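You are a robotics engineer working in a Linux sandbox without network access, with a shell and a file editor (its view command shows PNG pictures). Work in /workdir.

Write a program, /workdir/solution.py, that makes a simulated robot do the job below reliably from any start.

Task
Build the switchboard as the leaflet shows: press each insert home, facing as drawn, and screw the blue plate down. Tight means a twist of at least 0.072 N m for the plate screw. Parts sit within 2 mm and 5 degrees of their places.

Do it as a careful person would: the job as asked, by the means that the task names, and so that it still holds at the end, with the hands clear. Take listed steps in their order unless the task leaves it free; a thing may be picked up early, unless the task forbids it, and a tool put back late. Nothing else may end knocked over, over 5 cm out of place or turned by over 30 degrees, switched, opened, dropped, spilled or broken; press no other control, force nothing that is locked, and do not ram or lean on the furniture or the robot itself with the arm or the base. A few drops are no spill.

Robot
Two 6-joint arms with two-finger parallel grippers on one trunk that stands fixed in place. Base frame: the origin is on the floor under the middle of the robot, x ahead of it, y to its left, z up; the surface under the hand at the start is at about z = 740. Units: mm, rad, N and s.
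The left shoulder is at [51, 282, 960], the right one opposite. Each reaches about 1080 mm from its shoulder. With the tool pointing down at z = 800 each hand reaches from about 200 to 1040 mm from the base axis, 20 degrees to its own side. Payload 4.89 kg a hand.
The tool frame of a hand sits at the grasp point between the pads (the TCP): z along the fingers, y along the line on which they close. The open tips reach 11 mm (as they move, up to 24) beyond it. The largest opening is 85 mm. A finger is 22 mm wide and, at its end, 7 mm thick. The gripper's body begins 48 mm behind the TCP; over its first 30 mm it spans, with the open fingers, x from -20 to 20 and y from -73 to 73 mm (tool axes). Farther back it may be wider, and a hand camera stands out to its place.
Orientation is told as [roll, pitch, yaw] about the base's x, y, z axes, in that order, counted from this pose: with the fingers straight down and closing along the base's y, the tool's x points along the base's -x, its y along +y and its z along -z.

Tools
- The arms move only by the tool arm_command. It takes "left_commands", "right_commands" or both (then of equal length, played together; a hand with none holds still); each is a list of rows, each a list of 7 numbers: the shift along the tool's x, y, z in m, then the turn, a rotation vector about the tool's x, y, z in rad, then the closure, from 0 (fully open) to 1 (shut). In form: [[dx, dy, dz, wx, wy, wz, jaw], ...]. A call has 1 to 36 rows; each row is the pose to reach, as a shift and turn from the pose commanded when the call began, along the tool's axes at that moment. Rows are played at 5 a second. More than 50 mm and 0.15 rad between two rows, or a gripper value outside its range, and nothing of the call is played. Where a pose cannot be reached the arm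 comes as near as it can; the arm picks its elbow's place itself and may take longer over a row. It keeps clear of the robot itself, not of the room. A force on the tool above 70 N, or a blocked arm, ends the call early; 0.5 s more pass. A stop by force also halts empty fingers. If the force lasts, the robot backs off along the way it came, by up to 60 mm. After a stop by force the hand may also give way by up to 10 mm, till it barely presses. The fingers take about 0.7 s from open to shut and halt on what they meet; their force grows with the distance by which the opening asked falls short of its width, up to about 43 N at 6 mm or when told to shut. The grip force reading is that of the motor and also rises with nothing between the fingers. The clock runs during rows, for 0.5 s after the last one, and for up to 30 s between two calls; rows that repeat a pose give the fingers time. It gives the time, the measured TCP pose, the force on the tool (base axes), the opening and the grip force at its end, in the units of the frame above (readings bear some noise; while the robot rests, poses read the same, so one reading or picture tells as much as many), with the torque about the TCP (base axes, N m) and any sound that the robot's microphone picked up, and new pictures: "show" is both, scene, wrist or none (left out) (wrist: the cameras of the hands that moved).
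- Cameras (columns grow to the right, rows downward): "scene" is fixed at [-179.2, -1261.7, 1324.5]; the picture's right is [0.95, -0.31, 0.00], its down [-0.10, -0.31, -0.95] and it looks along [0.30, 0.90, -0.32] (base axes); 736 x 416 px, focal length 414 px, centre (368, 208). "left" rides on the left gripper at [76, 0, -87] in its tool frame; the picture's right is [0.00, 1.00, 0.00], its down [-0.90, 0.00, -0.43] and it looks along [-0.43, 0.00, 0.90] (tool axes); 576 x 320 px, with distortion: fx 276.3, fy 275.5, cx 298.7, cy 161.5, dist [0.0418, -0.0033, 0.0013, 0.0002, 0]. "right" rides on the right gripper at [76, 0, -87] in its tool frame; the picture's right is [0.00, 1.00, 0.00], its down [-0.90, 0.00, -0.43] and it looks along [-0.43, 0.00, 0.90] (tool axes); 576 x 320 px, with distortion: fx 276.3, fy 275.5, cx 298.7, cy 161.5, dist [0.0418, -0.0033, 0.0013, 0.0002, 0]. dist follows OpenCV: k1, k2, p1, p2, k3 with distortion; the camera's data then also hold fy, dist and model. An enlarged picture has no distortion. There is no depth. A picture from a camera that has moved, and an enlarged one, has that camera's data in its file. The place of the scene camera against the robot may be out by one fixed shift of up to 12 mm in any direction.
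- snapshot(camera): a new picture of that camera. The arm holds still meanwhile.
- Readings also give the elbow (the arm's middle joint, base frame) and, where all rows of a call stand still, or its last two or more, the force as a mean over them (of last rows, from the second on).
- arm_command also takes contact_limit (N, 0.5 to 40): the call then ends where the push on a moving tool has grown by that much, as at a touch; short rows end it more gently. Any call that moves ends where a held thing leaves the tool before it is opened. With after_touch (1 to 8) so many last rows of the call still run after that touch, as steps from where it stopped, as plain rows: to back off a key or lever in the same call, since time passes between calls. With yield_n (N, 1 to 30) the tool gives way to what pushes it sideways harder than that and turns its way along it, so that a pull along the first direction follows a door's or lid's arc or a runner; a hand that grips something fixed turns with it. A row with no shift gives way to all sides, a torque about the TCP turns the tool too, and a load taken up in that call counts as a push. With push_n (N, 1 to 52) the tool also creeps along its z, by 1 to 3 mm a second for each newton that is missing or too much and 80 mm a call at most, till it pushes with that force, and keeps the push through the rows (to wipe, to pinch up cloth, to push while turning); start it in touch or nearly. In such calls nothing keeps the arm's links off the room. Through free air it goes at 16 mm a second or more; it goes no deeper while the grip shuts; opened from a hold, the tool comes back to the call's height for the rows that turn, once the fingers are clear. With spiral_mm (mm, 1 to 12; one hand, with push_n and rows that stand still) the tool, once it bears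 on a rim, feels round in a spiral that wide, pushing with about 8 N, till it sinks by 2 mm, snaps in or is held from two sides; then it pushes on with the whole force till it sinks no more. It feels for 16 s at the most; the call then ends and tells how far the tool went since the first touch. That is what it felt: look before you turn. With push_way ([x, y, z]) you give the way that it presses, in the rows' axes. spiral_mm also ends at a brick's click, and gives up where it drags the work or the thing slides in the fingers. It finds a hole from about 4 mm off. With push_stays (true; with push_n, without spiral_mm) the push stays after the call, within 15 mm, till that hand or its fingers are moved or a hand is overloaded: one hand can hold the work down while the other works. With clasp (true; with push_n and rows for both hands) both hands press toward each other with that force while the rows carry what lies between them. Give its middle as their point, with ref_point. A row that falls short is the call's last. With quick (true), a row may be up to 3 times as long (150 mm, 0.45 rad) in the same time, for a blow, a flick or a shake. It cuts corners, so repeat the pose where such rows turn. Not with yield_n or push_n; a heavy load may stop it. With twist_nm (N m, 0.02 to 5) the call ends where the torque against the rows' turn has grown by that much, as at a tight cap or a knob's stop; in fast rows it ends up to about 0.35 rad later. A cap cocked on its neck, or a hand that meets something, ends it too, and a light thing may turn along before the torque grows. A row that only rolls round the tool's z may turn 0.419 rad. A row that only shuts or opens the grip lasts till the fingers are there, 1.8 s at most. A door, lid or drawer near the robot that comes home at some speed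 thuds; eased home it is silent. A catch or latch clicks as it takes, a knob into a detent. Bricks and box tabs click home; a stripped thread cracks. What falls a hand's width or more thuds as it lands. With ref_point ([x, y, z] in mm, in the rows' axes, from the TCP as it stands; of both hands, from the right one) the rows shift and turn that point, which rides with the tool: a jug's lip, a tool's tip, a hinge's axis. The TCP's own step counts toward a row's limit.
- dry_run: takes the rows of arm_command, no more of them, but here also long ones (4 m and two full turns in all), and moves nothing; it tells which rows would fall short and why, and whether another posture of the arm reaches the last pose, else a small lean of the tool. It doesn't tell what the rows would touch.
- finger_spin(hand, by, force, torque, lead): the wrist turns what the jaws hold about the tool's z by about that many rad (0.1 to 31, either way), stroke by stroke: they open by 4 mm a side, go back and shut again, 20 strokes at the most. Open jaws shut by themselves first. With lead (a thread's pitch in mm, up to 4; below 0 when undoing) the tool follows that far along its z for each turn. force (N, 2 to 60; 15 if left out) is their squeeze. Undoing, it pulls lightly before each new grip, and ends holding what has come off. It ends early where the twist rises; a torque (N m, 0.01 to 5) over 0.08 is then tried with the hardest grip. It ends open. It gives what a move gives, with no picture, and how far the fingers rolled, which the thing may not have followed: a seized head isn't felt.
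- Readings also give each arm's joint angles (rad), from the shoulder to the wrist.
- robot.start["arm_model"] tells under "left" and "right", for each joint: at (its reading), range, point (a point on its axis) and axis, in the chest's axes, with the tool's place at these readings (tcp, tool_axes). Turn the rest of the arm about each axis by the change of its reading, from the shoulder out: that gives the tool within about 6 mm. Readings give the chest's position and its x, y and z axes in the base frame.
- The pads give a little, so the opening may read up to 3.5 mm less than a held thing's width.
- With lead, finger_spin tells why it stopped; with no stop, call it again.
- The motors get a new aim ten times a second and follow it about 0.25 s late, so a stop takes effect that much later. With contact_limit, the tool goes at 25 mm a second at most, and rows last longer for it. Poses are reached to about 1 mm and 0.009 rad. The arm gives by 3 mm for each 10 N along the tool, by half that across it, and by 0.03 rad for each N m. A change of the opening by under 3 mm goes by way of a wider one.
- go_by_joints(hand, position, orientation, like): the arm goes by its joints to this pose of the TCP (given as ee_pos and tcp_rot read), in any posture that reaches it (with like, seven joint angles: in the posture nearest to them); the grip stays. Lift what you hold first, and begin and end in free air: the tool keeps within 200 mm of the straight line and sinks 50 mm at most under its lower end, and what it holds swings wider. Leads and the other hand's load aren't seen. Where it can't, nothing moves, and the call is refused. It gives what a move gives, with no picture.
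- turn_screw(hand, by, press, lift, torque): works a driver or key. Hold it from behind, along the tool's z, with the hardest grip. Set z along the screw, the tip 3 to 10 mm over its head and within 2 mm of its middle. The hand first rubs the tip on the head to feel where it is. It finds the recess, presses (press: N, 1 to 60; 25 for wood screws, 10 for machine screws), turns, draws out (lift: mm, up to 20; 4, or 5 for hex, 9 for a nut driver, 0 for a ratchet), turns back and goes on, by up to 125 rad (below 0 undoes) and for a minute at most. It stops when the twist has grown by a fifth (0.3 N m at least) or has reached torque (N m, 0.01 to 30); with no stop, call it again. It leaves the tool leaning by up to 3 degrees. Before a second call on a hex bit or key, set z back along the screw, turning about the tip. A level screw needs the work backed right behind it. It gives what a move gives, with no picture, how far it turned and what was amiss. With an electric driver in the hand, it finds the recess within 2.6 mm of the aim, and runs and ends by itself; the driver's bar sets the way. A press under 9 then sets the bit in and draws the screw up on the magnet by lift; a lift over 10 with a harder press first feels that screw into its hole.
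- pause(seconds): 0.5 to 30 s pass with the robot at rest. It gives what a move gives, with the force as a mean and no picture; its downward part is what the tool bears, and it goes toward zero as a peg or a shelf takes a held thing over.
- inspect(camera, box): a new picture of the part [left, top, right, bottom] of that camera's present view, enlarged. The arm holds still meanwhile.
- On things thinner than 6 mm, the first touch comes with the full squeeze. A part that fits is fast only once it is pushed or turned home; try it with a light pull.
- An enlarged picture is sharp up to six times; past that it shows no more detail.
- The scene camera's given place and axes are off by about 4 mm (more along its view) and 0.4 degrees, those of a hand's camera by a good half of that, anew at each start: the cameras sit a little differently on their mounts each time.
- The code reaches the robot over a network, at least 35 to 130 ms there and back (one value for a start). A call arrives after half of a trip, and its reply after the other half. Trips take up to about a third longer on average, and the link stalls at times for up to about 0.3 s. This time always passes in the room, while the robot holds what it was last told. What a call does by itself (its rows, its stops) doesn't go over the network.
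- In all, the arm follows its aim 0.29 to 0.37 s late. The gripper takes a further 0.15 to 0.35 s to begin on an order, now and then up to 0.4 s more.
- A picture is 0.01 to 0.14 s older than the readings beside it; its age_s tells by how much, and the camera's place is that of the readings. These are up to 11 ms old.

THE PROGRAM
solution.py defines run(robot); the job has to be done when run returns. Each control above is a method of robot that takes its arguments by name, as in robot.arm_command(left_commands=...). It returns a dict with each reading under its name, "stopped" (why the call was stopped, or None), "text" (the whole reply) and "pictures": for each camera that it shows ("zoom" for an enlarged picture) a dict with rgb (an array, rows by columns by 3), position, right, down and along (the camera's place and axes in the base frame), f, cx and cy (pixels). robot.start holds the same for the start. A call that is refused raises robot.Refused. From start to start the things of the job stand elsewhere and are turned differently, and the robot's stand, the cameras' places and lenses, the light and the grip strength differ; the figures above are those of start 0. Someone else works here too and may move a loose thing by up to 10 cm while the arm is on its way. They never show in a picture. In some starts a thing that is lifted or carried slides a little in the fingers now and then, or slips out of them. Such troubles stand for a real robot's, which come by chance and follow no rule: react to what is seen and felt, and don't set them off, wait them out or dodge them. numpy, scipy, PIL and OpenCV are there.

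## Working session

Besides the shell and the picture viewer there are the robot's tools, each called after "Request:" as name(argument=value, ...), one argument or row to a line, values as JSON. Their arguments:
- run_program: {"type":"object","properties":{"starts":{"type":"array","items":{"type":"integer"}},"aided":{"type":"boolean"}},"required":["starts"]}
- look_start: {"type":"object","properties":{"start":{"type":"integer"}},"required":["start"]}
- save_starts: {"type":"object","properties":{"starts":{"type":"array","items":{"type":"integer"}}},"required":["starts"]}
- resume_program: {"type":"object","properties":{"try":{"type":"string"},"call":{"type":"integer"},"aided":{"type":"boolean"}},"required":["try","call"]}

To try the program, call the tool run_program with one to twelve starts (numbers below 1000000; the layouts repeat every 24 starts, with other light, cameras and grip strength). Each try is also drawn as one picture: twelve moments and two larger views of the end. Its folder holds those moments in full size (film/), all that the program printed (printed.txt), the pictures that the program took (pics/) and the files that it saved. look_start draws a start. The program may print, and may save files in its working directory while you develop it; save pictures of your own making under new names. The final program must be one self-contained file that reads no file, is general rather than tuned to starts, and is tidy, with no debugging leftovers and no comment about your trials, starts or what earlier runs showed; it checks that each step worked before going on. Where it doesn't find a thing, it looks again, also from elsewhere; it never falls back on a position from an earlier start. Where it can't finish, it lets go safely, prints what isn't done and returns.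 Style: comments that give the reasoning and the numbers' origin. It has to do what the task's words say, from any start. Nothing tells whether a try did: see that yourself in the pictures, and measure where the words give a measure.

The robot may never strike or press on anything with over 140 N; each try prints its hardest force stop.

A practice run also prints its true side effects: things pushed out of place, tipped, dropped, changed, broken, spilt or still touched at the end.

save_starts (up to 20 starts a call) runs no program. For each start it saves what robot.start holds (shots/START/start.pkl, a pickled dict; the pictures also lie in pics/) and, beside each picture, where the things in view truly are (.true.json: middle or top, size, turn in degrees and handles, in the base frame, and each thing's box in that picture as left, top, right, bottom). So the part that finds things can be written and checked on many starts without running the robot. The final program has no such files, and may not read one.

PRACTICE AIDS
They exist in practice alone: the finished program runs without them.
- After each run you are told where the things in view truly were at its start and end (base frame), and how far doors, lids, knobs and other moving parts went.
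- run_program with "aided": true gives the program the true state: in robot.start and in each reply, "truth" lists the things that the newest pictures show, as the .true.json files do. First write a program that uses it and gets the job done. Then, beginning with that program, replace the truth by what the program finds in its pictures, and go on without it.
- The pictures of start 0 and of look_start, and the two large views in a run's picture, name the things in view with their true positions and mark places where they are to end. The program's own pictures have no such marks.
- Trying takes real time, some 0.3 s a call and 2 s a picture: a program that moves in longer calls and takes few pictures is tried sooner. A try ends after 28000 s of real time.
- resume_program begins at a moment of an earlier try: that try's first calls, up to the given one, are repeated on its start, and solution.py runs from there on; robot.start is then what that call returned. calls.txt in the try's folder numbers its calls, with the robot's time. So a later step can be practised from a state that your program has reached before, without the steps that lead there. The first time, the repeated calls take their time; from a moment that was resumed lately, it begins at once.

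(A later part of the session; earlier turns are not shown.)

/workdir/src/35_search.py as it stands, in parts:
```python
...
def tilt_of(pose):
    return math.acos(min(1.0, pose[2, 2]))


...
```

```bash
cd /workdir && sed -i 's/return math.acos(min(1.0, pose\[2, 2\]))/return math.acos(np.clip(pose[2, 2], -1, 1))/' src/35_search.py && grep -n "install screw" runs/021_start5/out.txt | head; awk '/install screw/{f=1} f' runs/021_start5/out.txt | cut -c1-210 | head -150
```

```text
78:  239 > install screw [(-114.0 -66.0 21.0 y-0.0 t0.0) (114.0 66.0 21.0 y-0.0 t0.0) (114.0 -66.0 21.0 y-0.0 t0.0) (-114.0 66.0 21.0 y-0.0 t0.0)]
101:  284 > install screw [(-114.0 -66.0 21.0 y-0.0 t0.0) (114.0 66.0 21.0 y-0.0 t0.0) (-114.0 66.0 21.0 y-0.0 t0.0)]
125:  318 > install screw [(-114.0 -66.0 21.0 y-0.0 t0.0) (-114.0 66.0 21.0 y-0.0 t0.0)]
148:  358 > install screw [(-114.0 66.0 21.0 y-0.0 t0.0)]
  239 > install screw [(-114.0 -66.0 21.0 y-0.0 t0.0) (114.0 66.0 21.0 y-0.0 t0.0) (114.0 -66.0 21.0 y-0.0 t0.0) (-114.0 66.0 21.0 y-0.0 t0.0)]
  239  < plan screw [(-114.0 -66.0 21.0 y-0.0 t0.0) (114.0 66.0 21.0 y-0.0 t0.0) (114.0 -66.0 21.0 y-0.0 t0.0) (-114.0 66.0 21.0 y-0.0 t0.0)] 0.00 -> Plan(0.04 right screw(743.2 139.1 740.0 y-0.0 t0.0) w9 [743.
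  239  > pick Plan(0.04 right screw(743.2 139.1 740.0 y-0.0 t0.0) w9 [743.2 139.1 777.6 y30 l0.00] seat(114.0 -66.0 21.0 y-50.3 t0.0))
  246     rec [v35] screw (742.7 138.4 740.0 y-150.0 t0.0) d [-0.5 -0.7  0. ] 0.0 g0.87
  252   < servo (742.7 138.4 777.6 y30.0 t180.0) 0.60 0.02 -> None [ 0.1  0.3 -0.5]
  252     fit [v36] screw (742.1 138.1 740.0 y-150.0 t0.0) d [-0.6 -0.3  0. ] 0.0 g0.81
  252   < servo (742.1 138.1 777.6 y30.0 t180.0) 1.00 0.04 -> None [ 0.7  0.6 -0.5]
  254   < grip 0 -> None [742.8 138.6 777.1 y30 l0.00] F[-0.2 -0.4  0.5] w8.9  
  254     fit [v37] screw (742.4 138.0 740.0 y-150.1 t0.1) d [ 0.2 -0.3 -0. ] 0.0 g0.72
  256   < comes_up right -> True 
  256  > start_screw right (114.0 -66.0 21.0 y-50.3 t0.0)
  259      fit [v38] screw (725.8 -156.2 806.7 y-148.0 t0.2) d [ 0.   0.  -0.5] 0.0 g0.86
  259      fit [v38] screw (725.8 -156.2 803.6 y-148.0 t0.2) d [-0.   0.   0.4] 0.0 g0.37
  259      fit [v38] screw (726.0 -156.2 806.9 y-148.0 t0.6) d [ 0.  -0.  -0.3] 0.7 g0.82
  259      fit [v38] screw (726.9 -155.5 806.3 y-148.0 t7.4) d [-0.  0.  3.] 7.6 g0.44
  259   < check_hold right -> None [  0.8  -0.4  37.1   0.    0.  180. ]
  259      fit [v39] board (806.0 -52.0 739.4 y-97.9 t0.0) d [ 0.5 -0.3  0.1] 0.1 g0.88
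  259   < track_board [v39] -> True (806.0 -52.0 739.4 y-97.9 t0.0)
  275   < servo (725.4 -155.1 815.5 y31.8 t180.0) 0.30 0.05 10 -> None [-0.4 -0.1 -0. ]
  277   < push 3 10 -> None [724.6 -155.4 802.8 y32 l0.01] F[-1.3 -0.8 -1. ] w8.9  
  280   < push 3 10 -> None [724.5 -155.5 802.8 y32 l0.01] F[-0.5  1.8  5.3] w8.9  
  283   < grip 13.00 -> None [724.2 -155.9 802.3 y32 l0.00] F[ 0.  -0.2 -0.4] w12.7  
  284 < install -> (114.0 -66.0 21.0 y-50.3 t0.0) 
  284 > install screw [(-114.0 -66.0 21.0 y-0.0 t0.0) (114.0 66.0 21.0 y-0.0 t0.0) (-114.0 66.0 21.0 y-0.0 t0.0)]
  284  < plan screw [(-114.0 -66.0 21.0 y-0.0 t0.0) (114.0 66.0 21.0 y-0.0 t0.0) (-114.0 66.0 21.0 y-0.0 t0.0)] 0.00 -> Plan(0.10 right screw(631.0 49.0 740.0 y-0.0 t0.0) w9 [631.0 49.0 777.6 y30 l0.00] seat(11
  284  > pick Plan(0.10 right screw(631.0 49.0 740.0 y-0.0 t0.0) w9 [631.0 49.0 777.6 y30 l0.00] seat(114.0 66.0 21.0 y50.3 t0.0))
  288     rec [v40] screw (629.9 48.9 740.0 y30.0 t0.0) d [-1.1 -0.1  0. ] 0.0 g0.85
  293   < servo (629.9 48.9 777.6 y30.0 t180.0) 0.60 0.02 -> None [0.  0.3 0.4]
  293     fit [v41] screw (629.7 48.6 740.0 y30.0 t0.0) d [-0.1 -0.3  0. ] 0.0 g0.89
  293   < servo (629.7 48.6 777.6 y30.0 t180.0) 1.00 0.04 -> None [0.2 0.6 0.4]
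  295   < grip 0 -> None [629.9 49.3 778.3 y30 l0.00] F[ 0.6 -0.4 -0.3] w9.4  
  295     fit [v42] screw (629.7 48.9 740.0 y30.0 t0.3) d [ 0.4 -0.2  0. ] 0.0 g0.83
  297   < comes_up right -> True 
  297  > start_screw right (114.0 66.0 21.0 y50.3 t0.0)
  301      fit [v43] screw (854.6 -174.7 806.9 y-47.6 t0.3) d [ 0.1  0.1 -0.2] 0.0 g0.30
  301      fit [v43] screw (854.6 -174.7 805.3 y-47.6 t0.3) d [0.1 0.  2.2] 0.0 g0.32
  301      fit [v43] screw (855.3 -174.5 807.4 y-47.6 t1.6) d [0.6 0.5 0.3] 1.4 g0.92
  301      fit [v43] screw (855.9 -175.2 806.4 y-47.6 t6.9) d [0.6 0.5 3.2] 6.8 g0.52
  301   < check_hold right -> None [ 0.3 -0.3 38.3 -0.  -0.  -0. ]
  301      fit [v44] board (805.4 -52.6 739.7 y-97.9 t0.0) d [-0.7  0.2  0.2] 0.0 g0.84
  301   < track_board [v44] -> True (805.4 -52.6 739.7 y-97.9 t0.0)
  306   < servo (855.5 -174.5 817.0 y-47.6 t180.0) 0.30 0.05 10 -> None [-0.   0.2  0. ]
  308   < push 3 10 -> None [855.7 -174.2 805.1 y-48 l0.01] F[ 0.1 -0.1 -0.3] w9.4  
  311   < push 3 10 -> None [855.4 -174.4 803.7 y-48 l0.01] F[-0.3 -1.3  2.4] w9.4  
  314   < push 3 10 -> None [855.4 -174.4 803.7 y-48 l0.01] F[-0.4 -1.2  2.8] w9.4  
  316   < grip 13.00 -> None [855.5 -174.6 802.6 y-48 l0.01] F[ 0.3 -0.2  1.2] w12.7  
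  318 < install -> (114.0 66.0 21.0 y50.3 t0.0) 
  318 > install screw [(-114.0 -66.0 21.0 y-0.0 t0.0) (-114.0 66.0 21.0 y-0.0 t0.0)]
  318  < plan screw [(-114.0 -66.0 21.0 y-0.0 t0.0) (-114.0 66.0 21.0 y-0.0 t0.0)] 0.00 -> Plan(0.13 right screw(675.0 -145.6 740.0 y-0.0 t0.0) w9 [675.0 -145.6 777.6 y15 l0.00] seat(-114.0 -66.0 21.0 y50.3 t0.
  318  > pick Plan(0.13 right screw(675.0 -145.6 740.0 y-0.0 t0.0) w9 [675.0 -145.6 777.6 y15 l0.00] seat(-114.0 -66.0 21.0 y50.3 t0.0))
  322     rec [v45] screw (674.2 -145.7 740.0 y15.0 t0.0) d [-0.8 -0.1  0. ] 0.0 g0.82
  332   < servo (674.2 -145.7 777.6 y15.0 t180.0) 0.60 0.02 -> None [0.2 0.1 0.3]
  332     fit [v46] screw (673.5 -146.1 740.0 y15.0 t0.0) d [-0.8 -0.4 -0. ] 0.0 g0.78
  333   < servo (673.5 -146.1 777.6 y15.0 t180.0) 1.00 0.04 -> None [ 0.7 -0.2  0.2]
  335   < grip 0 -> None [674.2 -146.3 777.9 y15 l0.00] F[-0.3 -0.3  0.6] w9.1  
  335     fit [v47] screw (674.0 -146.4 740.0 y14.8 t0.1) d [0.5 0.1 0. ] 0.0 g0.56
  336   < comes_up right -> True 
  336  > start_screw right (-114.0 -66.0 21.0 y50.3 t0.0)
  340      fit [v48] screw (755.3 69.7 806.4 y-47.2 t0.3) d [-0.  -0.  -0.7] 0.0 g0.64
  340      fit [v48] screw (755.4 69.7 805.1 y-47.2 t0.3) d [0. 0. 2.] 0.0 g0.35
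  340      fit [v48] screw (755.1 70.1 805.9 y-47.2 t2.6) d [ 0.   0.  -1.3] 2.8 g0.64
  340      fit [v48] screw (757.5 67.5 809.5 y-47.2 t18.0) d [0.1 0.1 5.9] 17.8 g0.48
  340   < check_hold right -> None [ 0.1 -0.  37.9  0.   0.  -0. ]
  340      fit [v49] board (806.3 -52.4 739.6 y-97.9 t0.0) d [ 0.2  0.2 -0.1] 0.0 g0.83
  340   < track_board [v49] -> True (806.3 -52.4 739.6 y-97.9 t0.0)
  348   < servo (756.6 69.5 816.4 y-47.6 t180.0) 0.30 0.05 10 -> None [-0.3  0.  -0.1]
  351   < push 3 10 -> None [756.1 69.5 803.5 y-48 l0.00] F[-1.3  0.7 -1. ] w8.6  
  354   < push 3 10 -> None [756.0 69.5 803.5 y-48 l0.00] F[ 1.2 -0.2  3.5] w8.6  
  357   < grip 13.00 -> None [755.6 69.7 802.2 y-48 l0.00] F[0.2 0.6 0.4] w12.7  
  358 < install -> (-114.0 -66.0 21.0 y50.3 t0.0) 
  358 > install screw [(-114.0 66.0 21.0 y-0.0 t0.0)]
  358  < plan screw [(-114.0 66.0 21.0 y-0.0 t0.0)] 0.00 -> Plan(1.21 right screw(953.5 -43.9 740.0 y-0.0 t0.0) w9 [954.3 -43.6 779.8 y15 l0.30] seat(-114.0 66.0 21.0 y114.7 t0.0)) 
  358  > pick Plan(1.21 right screw(953.5 -43.9 740.0 y-0.0 t0.0) w9 [954.3 -43.6 779.8 y15 l0.30] seat(-114.0 66.0 21.0 y114.7 t0.0))
  362     rec [v50] screw (953.6 -44.9 740.0 y15.0 t0.0) d [ 0.1 -1.   0. ] 0.0 g0.91
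  367   < servo (954.5 -44.7 779.8 y15.0 t162.8) 0.60 0.02 -> None [ 0.2  0.1 -0.1]
  367     fit [v51] screw (953.1 -45.3 740.0 y15.0 t0.0) d [-0.5 -0.4  0. ] 0.0 g0.83
  367   < servo (953.9 -45.1 779.8 y15.0 t162.8) 1.00 0.04 -> None [ 0.8  0.5 -0.1]
  369   < grip 0 -> None [954.7 -44.6 779.7 y15 l0.30] F[ 0.9 -0.4 -0.7] w8.6  
  369     fit [v52] screw (953.2 -45.2 740.0 y15.0 t0.4) d [ 0.2 -0.5  0. ] 0.0 g0.81
  371   < comes_up right -> True 
  371  > start_screw right (-114.0 66.0 21.0 y114.7 t0.0)
  374      fit [v53] screw (887.1 51.1 806.1 y16.8 t0.5) d [-0.1  0.2  0. ] 0.0 g0.92
  374      fit [v53] screw (887.2 51.0 801.5 y16.8 t0.5) d [-0.   0.1 -0.6] 0.0 g0.40
  374      fit [v53] screw (887.3 51.3 806.4 y16.7 t1.3) d [-0.1  0.4  0.2] 1.4 g0.93
  374      fit [v53] screw (886.5 51.0 801.8 y16.8 t4.0) d [-0.1  0.4 -0.4] 3.8 g0.36
  374   < check_hold right -> None [13.3 -0.5 37.4  0.  17.2 -0. ]
  374      fit [v54] board (806.4 -52.8 739.9 y-97.6 t0.0) d [ 0.1 -0.4  0.4] 0.2 g0.97
  374   < track_board [v54] -> True (806.4 -52.8 739.9 y-97.6 t0.0)
  386   < servo (888.4 52.4 818.6 y17.1 t162.8) 0.30 0.05 10 -> None [-0.   0.3  0.4]
  389   < push 3 10 -> None [888.6 53.0 813.5 y17 l0.31] F[-0.7 -0.4  3.2] w8.6  
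  392   < push 3 10 -> None [888.1 53.1 813.5 y17 l0.30] F[ 0.8 -0.1  2.7] w8.6  
  395   < push 4 6 -> None [887.7 53.2 805.2 y17 l0.30] F[-0.2  0.3  1.5] w8.6 ['the right tool went since the first touch: [-0.6, 0.1, -8.3]'] stopped in row 6 (right hand): it sank and bears again, or is held
  398   < grip 13.00 -> None [887.7 53.3 805.2 y17 l0.30] F[ 0.6 -0.5 -0.2] w12.7  
  400 < install -> (-114.0 66.0 21.0 y114.7 t0.0) 
  400 > tighten 3
  405     fit [v55] board (805.8 -52.0 739.7 y-97.5 t0.0) d [ 0.2 -0.7 -0.2] 0.1 g0.83
  405  < track_board [v55] -> True (805.8 -52.0 739.7 y-97.5 t0.0)
  410    fit [v56 v57] screw (755.3 69.9 762.1 y-62.2 t0.0) d [0.1 0.3 1. ] 0.0 g0.48
  410    fit [v56 v57] screw (755.4 69.8 765.0 y-62.2 t0.0) d [0.2 0.2 1.8] 0.0 g0.81
  410    fit [v56 v57] screw (755.4 69.8 765.0 y-62.2 t0.0) d [0.2 0.2 0. ] 0.0 g0.81
  418  < servo (755.4 69.8 802.8 y-62.2 t180.0) 0.40 0.05 -> None [ 0.   0.3 -0.4]
  421  < push 4 10 -> None [755.8 69.9 800.6 y-62 l0.00] F[-0.5 -0.6  4.2] w12.7  
  423  < push 4 10 -> None [755.9 69.9 800.6 y-62 l0.00] F[-1.5 -0.8  4. ] w12.7  
  467  < strokes right  12 0.40 -> None 
  473     fit [v58] board (806.2 -52.2 739.6 y-97.8 t0.0) d [ 0.4 -0.2 -0.1] 0.3 g0.79
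  473  < track_board [v58] -> True (806.2 -52.2 739.6 y-97.8 t0.0)
  479    fit [v59 v60] screw (756.2 69.7 762.9 y-62.5 t0.0) d [0.  0.  1.8] 0.0 g0.76
  479    fit [v59 v60] screw (756.2 69.7 762.9 y-62.5 t0.0) d [ 0.   0.1 -0.2] 0.0 g0.79
  479    fit [v59 v60] screw (756.2 69.7 762.9 y-62.5 t0.0) d [ 0.   0.1 -2. ] 0.0 g0.79
  484  < servo (756.2 69.7 802.7 y-62.5 t180.0) 0.40 0.05 -> None [0.1 0.1 0.3]
  487  < push 4 10 -> None [756.5 69.6 800.6 y-62 l0.00] F[-0.3 -1.2  4.7] w13.0  
  489  < push 4 10 -> None [756.5 69.6 800.6 y-62 l0.00] F[-1.7 -1.2  4.1] w13.0  
  500   < grip 13 -> None [755.9 70.2 800.8 y-74 l0.00] F[-0.2  0.4  0. ] w12.8  
  502  < strokes right  11 0.40 -> 0.82 
  508     fit [v61] board (806.7 -53.2 739.6 y-97.7 t0.0) d [-0.2 -0.2 -0. ] 0.0 g0.74
  508  < track_board [v61] -> True (806.7 -53.2 739.6 y-97.7 t0.0)
  513    fit [v62 v63] screw (756.6 69.2 763.3 y-62.5 t0.0) d [-0.1  0.5  2.2] 0.0 g0.72
  513    fit [v62 v63] screw (756.6 69.2 763.3 y-62.5 t0.0) d [-0.1  0.5  0.2] 0.0 g0.71
  513    fit [v62 v63] screw (756.6 69.2 763.3 y-62.5 t0.0) d [-0.1  0.5 -1.6] 0.0 g0.70
  524  < servo (756.6 69.2 802.7 y-62.5 t180.0) 0.40 0.05 -> None [0.5 0.7 0.1]
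  527  < push 4 10 -> None [757.3 69.7 800.7 y-63 l0.00] F[-0.9 -1.2  4.5] w12.5  
  529  < push 4 10 -> None [757.4 69.7 800.7 y-63 l0.00] F[-1.1 -0.3  3.6] w12.5  
  573  < strokes right  12 0.40 -> None 
  579     fit [v64] board (806.9 -53.4 739.9 y-97.8 t0.0) d [-0.6 -0.2  0.3] 0.1 g0.75
  579  < track_board [v64] -> True (806.9 -53.4 739.9 y-97.8 t0.0)
  585    fit [v65 v66] screw (756.9 69.0 761.3 y-62.5 t0.0) d [-0.1  0.5 -0.1] 0.0 g0.76
  585    fit [v65 v66] screw (756.9 69.0 761.3 y-62.5 t0.0) d [-0.1  0.5 -2.1] 0.0 g0.76
  585    fit [v65 v66] screw (756.8 68.9 765.1 y-62.5 t0.0) d [-0.2  0.3 -0.1] 0.0 g0.41
  591  < servo (756.9 69.0 803.0 y-62.5 t180.0) 0.40 0.05 -> None [-0.   0.1  0.3]
  594  < push 4 10 -> None [756.9 68.9 800.8 y-63 l0.00] F[-0.9 -1.2  3. ] w13.6  
  597  < push 4 10 -> None [757.0 68.9 800.8 y-63 l0.00] F[-0.1 -0.5  3.5] w13.6  
  606  < strokes right  1 0.10 -> None 
  612  < strokes right  1 0.10 -> None 
  617  < strokes right  1 0.10 -> None 
  623  < strokes right  1 0.10 -> None 
  629  < strokes right  1 0.10 -> None 
  634  < strokes right  1 0.10 -> None 
  640  < strokes right  1 0.10 -> None 
  646  < strokes right  1 0.10 -> None 
  652  < strokes right  1 0.10 -> None 
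  657  < strokes right  1 0.10 -> None 
  663  < strokes right  1 0.10 -> None 
  669  < strokes right  1 0.10 -> None 
  675     fit [v67] board (806.9 -53.3 739.6 y-98.0 t0.0) d [ 0.1 -0.7 -0.4] 0.2 g0.75
  675  < track_board [v67] -> True (806.9 -53.3 739.6 y-98.0 t0.0)
  680    fit [v68 v69] screw (757.5 69.2 760.2 y-62.7 t0.0) d [ 0.1  0.4 -0.9] 0.0 g0.82
  680    fit [v68 v69] screw (757.0 68.8 762.4 y-62.7 t0.0) d [-0.4  0.  -0.7] 0.0 g0.38
  680    fit [v68 v69] screw (757.5 69.1 764.5 y-62.7 t0.0) d [ 0.1  0.3 -0.4] 0.0 g0.33
  688  < servo (757.5 69.2 802.7 y-62.7 t180.0) 0.40 0.05 -> None [-0.3  0.1  0.4]
  691  < push 4 10 -> None [757.3 69.5 800.6 y-63 l0.00] F[0.2 1.5 3. ] w13.6  
```

```bash
cd /workdir && awk '/install screw/{f=1} f' runs/021_start5/out.txt | cut -c1-230 | tail -n +151 | grep -v "fit \[.*board" | awk '{ if ($0 ~ /strokes right  1 0.10 -> None/) {n++; next} if (n) {print "   (" n " slow strokes None)"; n=0} print }' | head -190
```

```text
  693  < push 4 10 -> None [757.3 69.5 800.6 y-63 l0.00] F[-1.2  0.1  3.5] w13.6  
   (5 slow strokes None)
  729   < grip 13 -> None [757.9 69.0 800.7 y-44 l0.00] F[ 0.4 -0.5  0.5] w13.5  
  731  < strokes right  1 0.10 -> 0.28 
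   (1 slow strokes None)
  743   < grip 13 -> None [757.0 69.2 801.0 y-96 l0.00] F[-0.4  0.4 -1. ] w12.7  
  746  < strokes right  1 0.10 -> 1.17 
   (4 slow strokes None)
  774  < track_board [v70] -> True (807.1 -53.2 739.4 y-98.2 t0.0)
  780    fit [v71 v72] screw (757.7 69.1 760.0 y-62.9 t0.0) d [-0.2  0.1 -1. ] 0.0 g0.80
  780    fit [v71 v72] screw (758.1 69.2 762.8 y-62.9 t0.0) d [ 0.2  0.2 -0.1] 0.0 g0.39
  780    fit [v71 v72] screw (757.4 69.4 764.7 y-62.9 t0.0) d [-0.5  0.5 -0.1] 0.0 g0.35
  788  < servo (757.7 69.1 802.6 y-62.9 t180.0) 0.40 0.05 -> None [-0.3 -0.2  0. ]
  791  < push 4 10 -> None [757.6 69.0 800.7 y-63 l0.00] F[-0.7  0.7  3.4] w12.7  
  794  < push 4 10 -> None [757.6 69.0 800.7 y-63 l0.00] F[-1.1 -0.6  3.8] w12.3  
   (12 slow strokes None)
  871  < track_board [v73] -> True (807.2 -53.3 739.5 y-98.2 t0.0)
  877    fit [v74 v75] screw (758.2 69.4 760.0 y-62.9 t0.0) d [-0.1  0.3 -1. ] 0.0 g0.79
  877    fit [v74 v75] screw (758.1 69.5 763.9 y-62.9 t0.0) d [-0.1  0.5  0.9] 0.0 g0.40
  877    fit [v74 v75] screw (757.8 69.7 764.7 y-62.9 t0.0) d [-0.4  0.6 -0.1] 0.0 g0.31
  884  < servo (758.2 69.4 802.6 y-62.9 t180.0) 0.40 0.05 -> None [ 0.  -0.1 -0.5]
  887  < push 4 10 -> None [758.1 69.4 800.5 y-63 l0.00] F[-1.3 -0.1  4.4] w13.0  
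  890  < push 4 10 -> None [758.1 69.4 800.5 y-63 l0.00] F[-0.1 -1.4  4.4] w13.0  
   (12 slow strokes None)
  967  < track_board [v76] -> True (807.1 -53.1 739.5 y-98.4 t0.0)
  973    fit [v77 v78] screw (758.6 69.3 759.9 y-63.1 t0.0) d [ 0.1  0.1 -1.1] 0.0 g0.78
  973    fit [v77 v78] screw (757.5 69.9 762.5 y-63.1 t0.0) d [-0.9  0.6 -0.5] 0.0 g0.50
  973    fit [v77 v78] screw (758.1 69.8 765.0 y-63.1 t0.0) d [-0.3  0.5  0.1] 0.0 g0.37
  978  < servo (758.6 69.3 802.6 y-63.1 t180.0) 0.40 0.05 -> None [ 0.3 -0.1  0.5]
  981  < push 4 10 -> None [759.1 69.7 800.7 y-63 l0.01] F[ 1.6 -0.2  3.6] w12.4  
  984  < push 4 10 -> None [759.3 69.8 800.6 y-63 l0.00] F[-0.9  0.2  3.4] w13.0  
   (12 slow strokes None)
 1060  < track_board [v79] -> True (807.3 -53.1 739.5 y-98.4 t0.0)
 1066    fit [v80 v81] screw (758.6 69.6 759.8 y-63.1 t0.0) d [-0.2  0.3 -1.2] 0.0 g0.71
 1066    fit [v80 v81] screw (758.5 69.8 763.7 y-63.1 t0.0) d [-0.2  0.5  0.7] 0.0 g0.38
 1066    fit [v80 v81] screw (758.2 70.2 765.6 y-63.1 t0.0) d [-0.5  0.9  0.8] 0.0 g0.31
 1073  < servo (758.6 69.6 802.6 y-63.1 t180.0) 0.40 0.05 -> None [-0.1 -0.3 -0. ]
 1076  < push 4 10 -> None [758.3 69.4 800.7 y-63 l0.00] F[ 0.1 -0.2  4.7] w12.9  
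 1079  < push 4 10 -> None [758.4 69.4 800.7 y-63 l0.00] F[-0.4  0.7  3.7] w12.9  
   (12 slow strokes None)
 1155  < track_board [v82] -> True (807.2 -52.8 739.4 y-98.6 t0.0)
 1161    fit [v83 v84] screw (758.9 70.2 760.4 y-63.3 t0.0) d [-0.1  0.5 -0.5] 0.0 g0.80
 1161    fit [v83 v84] screw (759.0 69.2 760.9 y-63.3 t0.0) d [ 0.1 -0.6 -2. ] 0.0 g0.44
 1161    fit [v83 v84] screw (758.5 70.7 765.4 y-63.3 t0.0) d [-0.5  1.   0.7] 0.0 g0.33
 1168  < servo (758.9 70.2 802.5 y-63.3 t180.0) 0.40 0.05 -> None [ 0.  -0.3  0.2]
 1170  < push 4 10 -> None [758.9 70.0 800.6 y-64 l0.00] F[-1.1 -0.6  4.3] w13.0  
 1173  < push 4 10 -> None [758.9 70.0 800.6 y-64 l0.00] F[-0.9 -0.4  4.4] w13.0  
   (7 slow strokes None)
 1217  ! strokes the turning was stopped (stopped in row 5 (right hand): the force on the tool passed its limit at 70 N (the readings are from after the stop); the commanded pose is now the measured one)
Tightening a screw: the turning was stopped (stopped in row 5 (right hand): the force on the tool passed its limit at 70 N (the readings are from after the stop); the commanded pose is now the measured one); trying again.
 1219  < grip 13 -> None [759.2 69.9 803.5 y-31 l0.01] F[ 0.5 -0.1  0.6] w13.1  
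 1224  < track_board [v85] -> True (807.3 -53.1 739.5 y-98.7 t0.0)
 1229    fit [v86 v87] screw (759.5 69.9 759.9 y-63.4 t0.0) d [ 0.1  0.4 -1.1] 0.0 g0.81
 1229    fit [v86 v87] screw (758.7 69.3 762.5 y-63.4 t0.0) d [-0.6 -0.2 -0.5] 0.0 g0.34
 1229    fit [v86 v87] screw (759.0 70.0 764.9 y-63.4 t0.0) d [-0.3  0.5  0.1] 0.0 g0.29
 1239  < servo (759.5 69.9 802.6 y-63.4 t180.0) 0.40 0.05 -> None [-0.2  0.   0. ]
 1242  < push 4 10 -> None [759.3 70.0 800.5 y-63 l0.00] F[-1.4 -0.4  3.1] w13.4  
 1245  < push 4 10 -> None [759.3 70.0 800.5 y-63 l0.00] F[-1.1 -0.9  3.5] w13.4  
   (8 slow strokes None)
 1297   < grip 13 -> None [760.1 70.3 804.2 y-32 l0.00] F[-0.8  0.9 -0.2] w12.9  
 1298  < strokes right  1 0.10 -> 0.06 
   (3 slow strokes None)
 1322  < track_board [v88] -> True (807.5 -53.3 739.4 y-98.8 t0.0)
 1328    fit [v89 v90] screw (759.9 69.7 759.6 y116.5 t0.0) d [ 0.1  0.2 -1.2] 0.0 g0.69
 1328    fit [v89 v90] screw (759.8 69.3 761.7 y116.5 t0.0) d [ 0.1 -0.1 -1.2] 0.0 g0.34
 1328    fit [v89 v90] screw (759.8 69.6 764.4 y116.5 t0.0) d [ 0.   0.2 -0.3] 0.0 g0.33
 1339  < servo (759.9 69.7 802.5 y-63.5 t180.0) 0.40 0.05 -> None [ 0.1 -0.7  0.2]
 1342  < push 4 10 -> None [760.1 69.0 800.6 y-64 l0.00] F[-0.2 -0.9  4.6] w12.5  
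 1344  < push 4 10 -> None [760.1 69.0 800.6 y-64 l0.00] F[-0.6 -0.5  3.7] w12.5  
   (2 slow strokes None)
 1361  ! strokes the turning was stopped (stopped in row 5 (right hand): the force on the tool passed its limit at 70 N (the readings are from after the stop); the commanded pose is now the measured one)
Tightening a screw: the turning was stopped (stopped in row 5 (right hand): the force on the tool passed its limit at 70 N (the readings are from after the stop); the commanded pose is now the measured one); trying again.
 1363  < grip 13 -> None [759.8 69.7 804.1 y-32 l0.00] F[-0.1  0.1  0.1] w12.6  
 1368  < track_board [v91] -> True (807.7 -53.5 739.4 y-98.9 t0.0)
 1374    fit [v92 v93] screw (760.1 69.8 759.8 y116.4 t0.0) d [-0.1  0.4 -1.1] 0.0 g0.78
 1374    fit [v92 v93] screw (760.1 70.0 763.4 y116.4 t0.0) d [-0.   0.6  0.5] 0.0 g0.45
 1374    fit [v92 v93] screw (759.5 70.3 765.1 y116.4 t0.0) d [-0.6  0.9  0.4] 0.0 g0.37
 1379  < servo (760.1 69.8 802.5 y-63.6 t180.0) 0.40 0.05 -> None [ 0.  -0.3  0.6]
 1382  < push 4 10 -> None [760.2 69.2 800.5 y-63 l0.00] F[-2.1 -0.6  3.7] w13.0  
 1384  < push 4 10 -> None [760.2 69.2 800.5 y-63 l0.00] F[-1.1  0.2  4. ] w13.0  
   (5 slow strokes None)
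 1424   < grip 13 -> None [760.1 69.8 800.8 y-52 l0.00] F[ 1.3 -0.4  0. ] w12.4  
 1425  < strokes right  1 0.10 -> 0.41 
 1430   < grip 13 -> None [760.1 69.4 800.7 y-54 l0.00] F[ 0.4 -0.5 -0.1] w12.3  
 1432  < strokes right  1 0.10 -> 0.43 
   (3 slow strokes None)
 1452   < grip 13 -> None [759.9 69.3 805.0 y-34 l0.00] F[ 0.5 -0.1  0.7] w12.7  
 1454  < strokes right  1 0.10 -> 0.09 
   (1 slow strokes None)
 1465  < track_board [v94] -> True (808.1 -53.4 739.4 y-99.0 t0.0)
 1471    fit [v95 v96] screw (760.5 69.9 760.3 y116.3 t0.0) d [-0.3  0.4 -0.6] 0.0 g0.78
 1471    fit [v95 v96] screw (760.9 68.9 761.1 y116.3 t0.0) d [ 0.2 -0.6 -1.8] 0.0 g0.37
 1471    fit [v95 v96] screw (760.4 70.0 764.8 y116.3 t0.0) d [-0.3  0.5  0.2] 0.0 g0.31
 1477  < servo (760.5 69.9 802.5 y-63.7 t180.0) 0.40 0.05 -> None [-0.2 -0.1  0. ]
 1480  < push 4 10 -> None [760.3 69.9 800.6 y-64 l0.00] F[-1.  -0.2  4.5] w12.7  
 1483  < push 4 10 -> None [760.4 69.9 800.6 y-64 l0.00] F[-0.7 -0.5  3.2] w12.7  
   (10 slow strokes None)
 1548  ! strokes the turning was stopped (stopped in row 5 (right hand): the force on the tool passed its limit at 70 N (the readings are from after the stop); the commanded pose is now the measured one)
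Tightening a screw: the turning was stopped (stopped in row 5 (right hand): the force on the tool passed its limit at 70 N (the readings are from after the stop); the commanded pose is now the measured one); trying again.
 1550  < grip 13 -> None [760.3 70.2 803.2 y-33 l0.01] F[-0.3 -0.2  0.5] w12.9  
 1554  < track_board [v97] -> True (808.1 -53.1 739.2 y-99.2 t0.0)
 1560    fit [v98 v99] screw (760.9 70.2 760.0 y116.1 t0.0) d [-0.2  0.3 -0.7] 0.0 g0.66
 1560    fit [v98 v99] screw (761.0 69.9 760.5 y116.1 t0.0) d [-0.1 -0.  -2.2] 0.0 g0.50
 1560    fit [v98 v99] screw (760.7 70.6 765.5 y116.1 t0.0) d [-0.4  0.7  1. ] 0.0 g0.33
 1565  < servo (760.9 70.2 802.3 y-63.9 t180.0) 0.40 0.05 -> None [-0.2  0.1 -0.5]
 1568  < push 4 10 -> None [760.8 70.0 800.6 y-64 l0.00] F[-1.9 -0.2  3.4] w12.6  
 1571  < push 4 10 -> None [760.8 70.1 800.6 y-64 l0.00] F[-1.1 -0.1  3.1] w12.6  
   (8 slow strokes None)
 1626   < grip 13 -> None [760.7 70.5 801.0 y-56 l0.00] F[ 0.6  0.1 -0.1] w13.4  
 1628  < strokes right  1 0.10 -> 0.46 
   (3 slow strokes None)
 1648 ! tighten a screw did not come tight
Stopped: a screw did not come tight.  Not put in: main switch, pilot lamp, regulator, cream switch, cream switch, socket, socket, fuse bridge, charging outlet, socket, fuse base, cream switch.  Screws tight: 0 of 4.
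 1648 > recover
```

View /workdir/runs/021_start5/film.png

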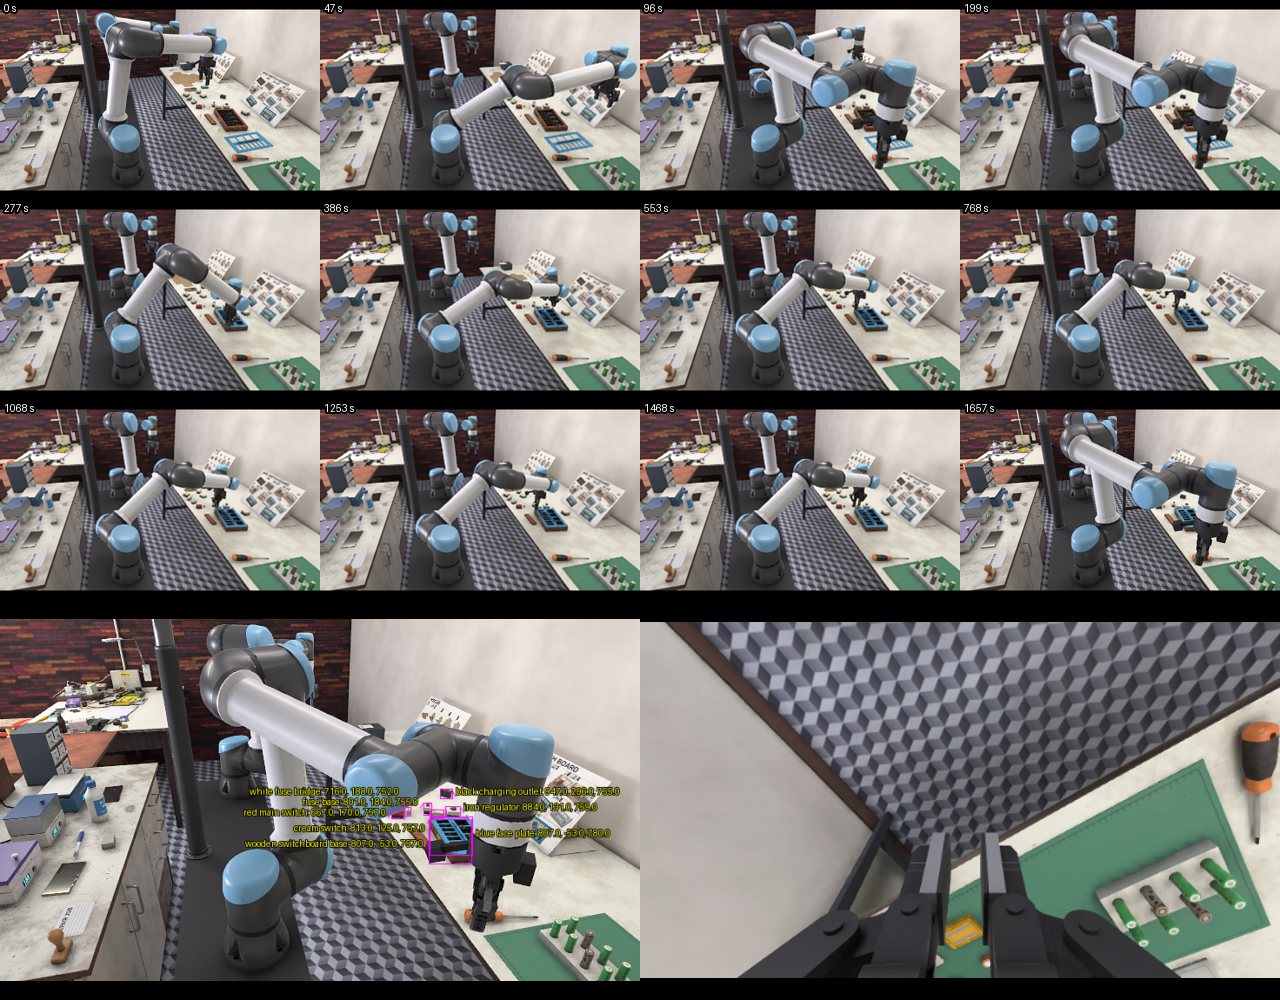

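```bash
cd /workdir && ls runs/021_start5; sed -n '330,345p' runs/021_start5/calls.txt | cut -c1-250; grep -l "finger_spin" runs/*/calls.txt; grep -h -i "screwdriver\|driver" shots/0/pics/*.true.json | head -3; ls dev
```

```text
bench.npz
calls.txt
film
film.png
out.txt
pics
printed.txt
solution.py
views.pkl
330 787.4 s arm_command
331 788.5 s arm_command
332 791.2 s arm_command
333 794.0 s arm_command
334 795.1 s arm_command
335 797.0 s arm_command
336 802.6 s arm_command
337 808.1 s arm_command
338 813.4 s arm_command
339 819.0 s arm_command
340 825.3 s arm_command
341 831.0 s arm_command
342 836.5 s arm_command
343 842.1 s arm_command
344 847.9 s arm_command
345 854.4 s arm_command
runs/013_start49/calls.txt
runs/013_start73/calls.txt
runs/017_start49/calls.txt
runs/018_start25/calls.txt
S.py
core1.py
dbg.py
lib0.py
m1.py
m2.py
m3.py
m4.py
mk.sh
mont.py
skip.py
sub.py
t1.py
t10.py
t11.py
t12.py
t13.py
t14.py
t15.py
t16.py
t17.py
t18.py
t19.py
t2.py
t20.py
t21.py
t22.py
t23.py
t3.py
t4.py
t5.py
t6.py
t7.py
t8.py
t9.py
v1.py
v2.py
wrap.py
x1.py
x10.py
x11.py
x2.py
x3.py
x4.py
x4h.py
x5.py
x6.py
x7.py
x8.py
x9.py
```

```bash
cd /workdir && for r in 013_start49 018_start25; do echo == $r; tail -n 45 runs/$r/printed.txt | cut -c1-330; done; python3 - <<'EOF'
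import json,glob
n=set()
for f in glob.glob('shots/*/pics/*.true.json'):
    d=json.load(open(f)); d=d if isinstance(d,list) else d.get('things',d)
    for t in d: n.add(t['name'])
print(n)
EOF
```

```text
== 013_start49
e {self.side} arm stopped short ({stopped})")
<run_path>.Trouble: the right arm stopped short (stopped in row 3 (right hand): the held thing left the tool; the commanded pose is now the measured one)

== 018_start25
{'plate screw', 'blue face plate', 'wooden switchboard base', 'white fuse bridge', 'black charging outlet', 'cream switch', 'red main switch', 'green pilot lamp', 'cross screwdriver', 'headset', 'iron regulator', 'three pin socket', 'yellow phone', 'fuse base'}
```

```bash
cd /workdir && tail -n 75 runs/018_start25/solution.py | cut -c1-220
```

```text
    st=pickle.load(open('/workdir/shots/%d/start.pkl'%n,'rb')); now=robot.start
    class P:
        start=st
        def __getattr__(s,k): return getattr(robot,k)
    arms=[Arm(P(),'left'),Arm(P(),'right')]
    for a,f in zip(arms,fixes):
        a.fix=shift(*f[:3])@turn(*np.radians(f[3:])); a.read(now); a.jaw=1.0 if now[a.side+'_finger_force']>5 else 1-a.opening/85
    return arms
FIX1=([-2.27,3.78,7.26,-0.04,-0.16,0.38],[-2.65,-0.22,-1.99,0.04,0.17,-0.16])
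park=lambda a:(a.set_opening(85),a.move(shift(z=max(0,950-a.pose[2,3]))@a.pose,tool_pose([450,560*a.sign,1050],0)))
def rest_of(r): return [l for l in r['text'].split('\n') if not l.startswith(('left_','right_','chest','t:','right joints','left joints'))]
def rows(a,items,**o):
    back=inverse(a.pose)
    R=[[*map(float,(back@p)[:3,3]/1000),*map(float,rotation_of(back@p)),float(j)] for p,j in items]
    a.jaw=items[-1][1]
    return a.read(a.robot.arm_command(**{a.side+'_commands':R},**o))
def run0(robot):
    L,R=Arm(robot,'left'),Arm(robot,'right'); a=R
    park(L); base=cal(R,on_table(592,-133,math.radians(-91))); others=[]
    for (x,y),hole in (((598,-277),(114,66)),((435,-219),(114,-66))):
      try:
        p=on_table(x,y); views=[]; a.set_opening(40)
        for yaw in 0,1.4:
            a.move(shift(z=max(0,860-a.pose[2,3]))@a.pose,tool_pose([x,y,830],yaw),rest=3); views.append(a.look(corners(SCREW,p),10)); keep('screw',views[-1],opening=a.opening)
        p=sweep(views,SCREW,p,4,0); p,m=fit(views,SCREW,p,(30,30,1,1e-4,1e-4,1e-4)); print('screw',P6(p),m); p[2,3]=base[2,3]
        yaw=yaw_of(base)+math.atan2(9.7*hole[1]/66,13.7*hole[0]/114); yaw=wrap(2*yaw)/2
        g=tool_pose(carry(p,[0,0,SHANK-2.5]),yaw,beyond=tip_depth(9)); a.set_opening(18)
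        a.move(shift(z=40)@g,shift(z=12)@g); a.move(g,stride=4,rest=2); servo(a,g,0.5,0.05,5); keep('sat',a.look(corners(SCREW,p),8),opening=a.opening,pose=p); a.grip(0); print('grip',a.opening,a.force)
        v=a.look(corners(SCREW,p),8); q,m=fit([v],SCREW,p,(2,2,0.3,1e-4,1e-4,1e-4),(1.5,0.8,0.4)); held=inverse(v.tool)@q; print('held',P6(held@DOWN)[:3],m); keep('sgrip',v,pose=q,opening=a.opening)
        a.move(shift(z=60)@a.pose,stride=20)
        tip=carry(base,[*hole,RIM+SHEET]); goal=shift(*(tip-(a.pose@held)[:3,3]))@a.pose
        a.move(shift(z=22)@goal,stride=25,rest=3); v=a.look(); keep('sover',v,opening=a.opening)
        base,m=fit([v],BASE,base,(3,3,0.3,1e-4,1e-4,0.03)); print('base',P6(base),m)
        tip=carry(base,[*hole,RIM]); goal=shift(*(tip-(a.pose@held)[:3,3]))@a.pose
        a.move(shift(z=2.5)@goal,stride=6,rest=2); keep('shover',a.look([tip,tip+[0,0,22]],10),opening=a.opening,pose=base,held=held)
        for off in (0,0):
            h=shift(z=2)@goal@(shift(x=off) if hole[1]>0 else shift(y=off)); a.move(h,stride=3); servo(a,h,0.25,0.05,10)
            a.play([a.pose]*6,push_n=2); print('  touch',(inverse(goal)@a.pose)[:3,3],a.force); keep('touch',a.look([tip,tip+[0,0,22]],10),opening=a.opening,pose=base,held=held)
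            t0=a.reply['t']; a.play([a.pose]*6,push_n=4,spiral_mm=3); print('  spiral',round(a.reply['t']-t0),off,(inverse(goal)@a.pose)[:3,3],a.force,rest_of(a.reply))
            if a.pose[2,3]-goal[2,3]<-4: break
        keep('sin',a.look([tip,tip+[0,0,22]],10),opening=a.opening)
        if a.pose[2,3]-goal[2,3]>-4:
            print('not in'); a.move(shift(z=40)@a.pose,tool_pose([x,y,830],yaw),g); a.grip(20); continue
        O=1-13/85; a.grip(13); print('  open',a.opening,a.pose[2,3]-goal[2,3],a.force)
        a.play([a.pose]*8,push_n=4); z0=a.pose[2,3]; print('  tips on plate',z0-tip_depth(13)-tip[2],a.force)
        xy=a.pose[:2,3].copy(); P=lambda phi,dz=0:tool_pose([*xy,z0+0.7+dz],yaw-phi)
        a.move(P(0)); a.move(P(-0.6),rest=2)
        for i in range(16):
            it=[]
            for k in range(3): it+=[(P(-0.6),1)]+[(P(f),1) for f in(-0.2,0.2,0.6)]+[(P(0.6),1),(P(0.6),O)]+[(P(f),O) for f in(0.2,-0.2,-0.6,-0.6)]
            rows(a,it[:-5] if i%2 else it); 
            if i%2: print(i,a.torque[2],end='; '); rows(a,it[-5:])
        print()
        for step,n in (0.02,3),(0.1,3),(0.03,2):
            a.grip(13); a.move(P(-0.5)); a.grip(0); out=[a.torque[2]]
            for k in range(10):
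                rows(a,[(a.pose@turn(z=step*(j+1)),1) for j in range(n)] if k<3 or step<0.1 else [(a.pose,1)]); out.append(a.torque[2])
            print(step,np.array(out),round(a.pose[2,3]-z0,1))
        for tw in 0.07,0.08,0.09,0.1,0.12,0.14:
            out=[]
            for k in range(3):
                a.grip(13); a.move(P(-0.5))
                rows(a,[(a.pose,1)]*2+[(a.pose@turn(z=0.05*(j+1)),1) for j in range(16)],twist_nm=tw); out.append((round(wrap(yaw-yaw_of(a.pose))+0.5,2),a.torque[2]))
            print(tw,np.array(out).ravel())
        for tq in 0.08,0.1,0.12,0.2:
            a.grip(13); a.move(P(-0.3)); t0=a.reply['t']
            a.read(robot.finger_spin(hand='right',by=0.6,lead=0.8,torque=tq,force=40)); print(tq,round(a.reply['t']-t0),round(wrap(yaw-yaw_of(a.pose)),2),a.pose[:3,3]-P(0)[:3,3],a.opening,rest_of(a.reply))
        a.move(shift(z=60)@a.pose); a.move(a.aim(tip,math.radians(40),0.9,130),rest=3); keep('side',a.look([tip,tip+[0,0,10]],15)); print([t for t in robot.snapshot(camera='right')['truth'] if 'screw' in t['name']])
      except Trouble as e: print(e)
    park(a)
def run(robot):
    import io,contextlib,traceback
    with open('out.txt','w') as f, contextlib.redirect_stdout(f):
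        try: run0(robot)
        except Exception: traceback.print_exc(file=f)
```

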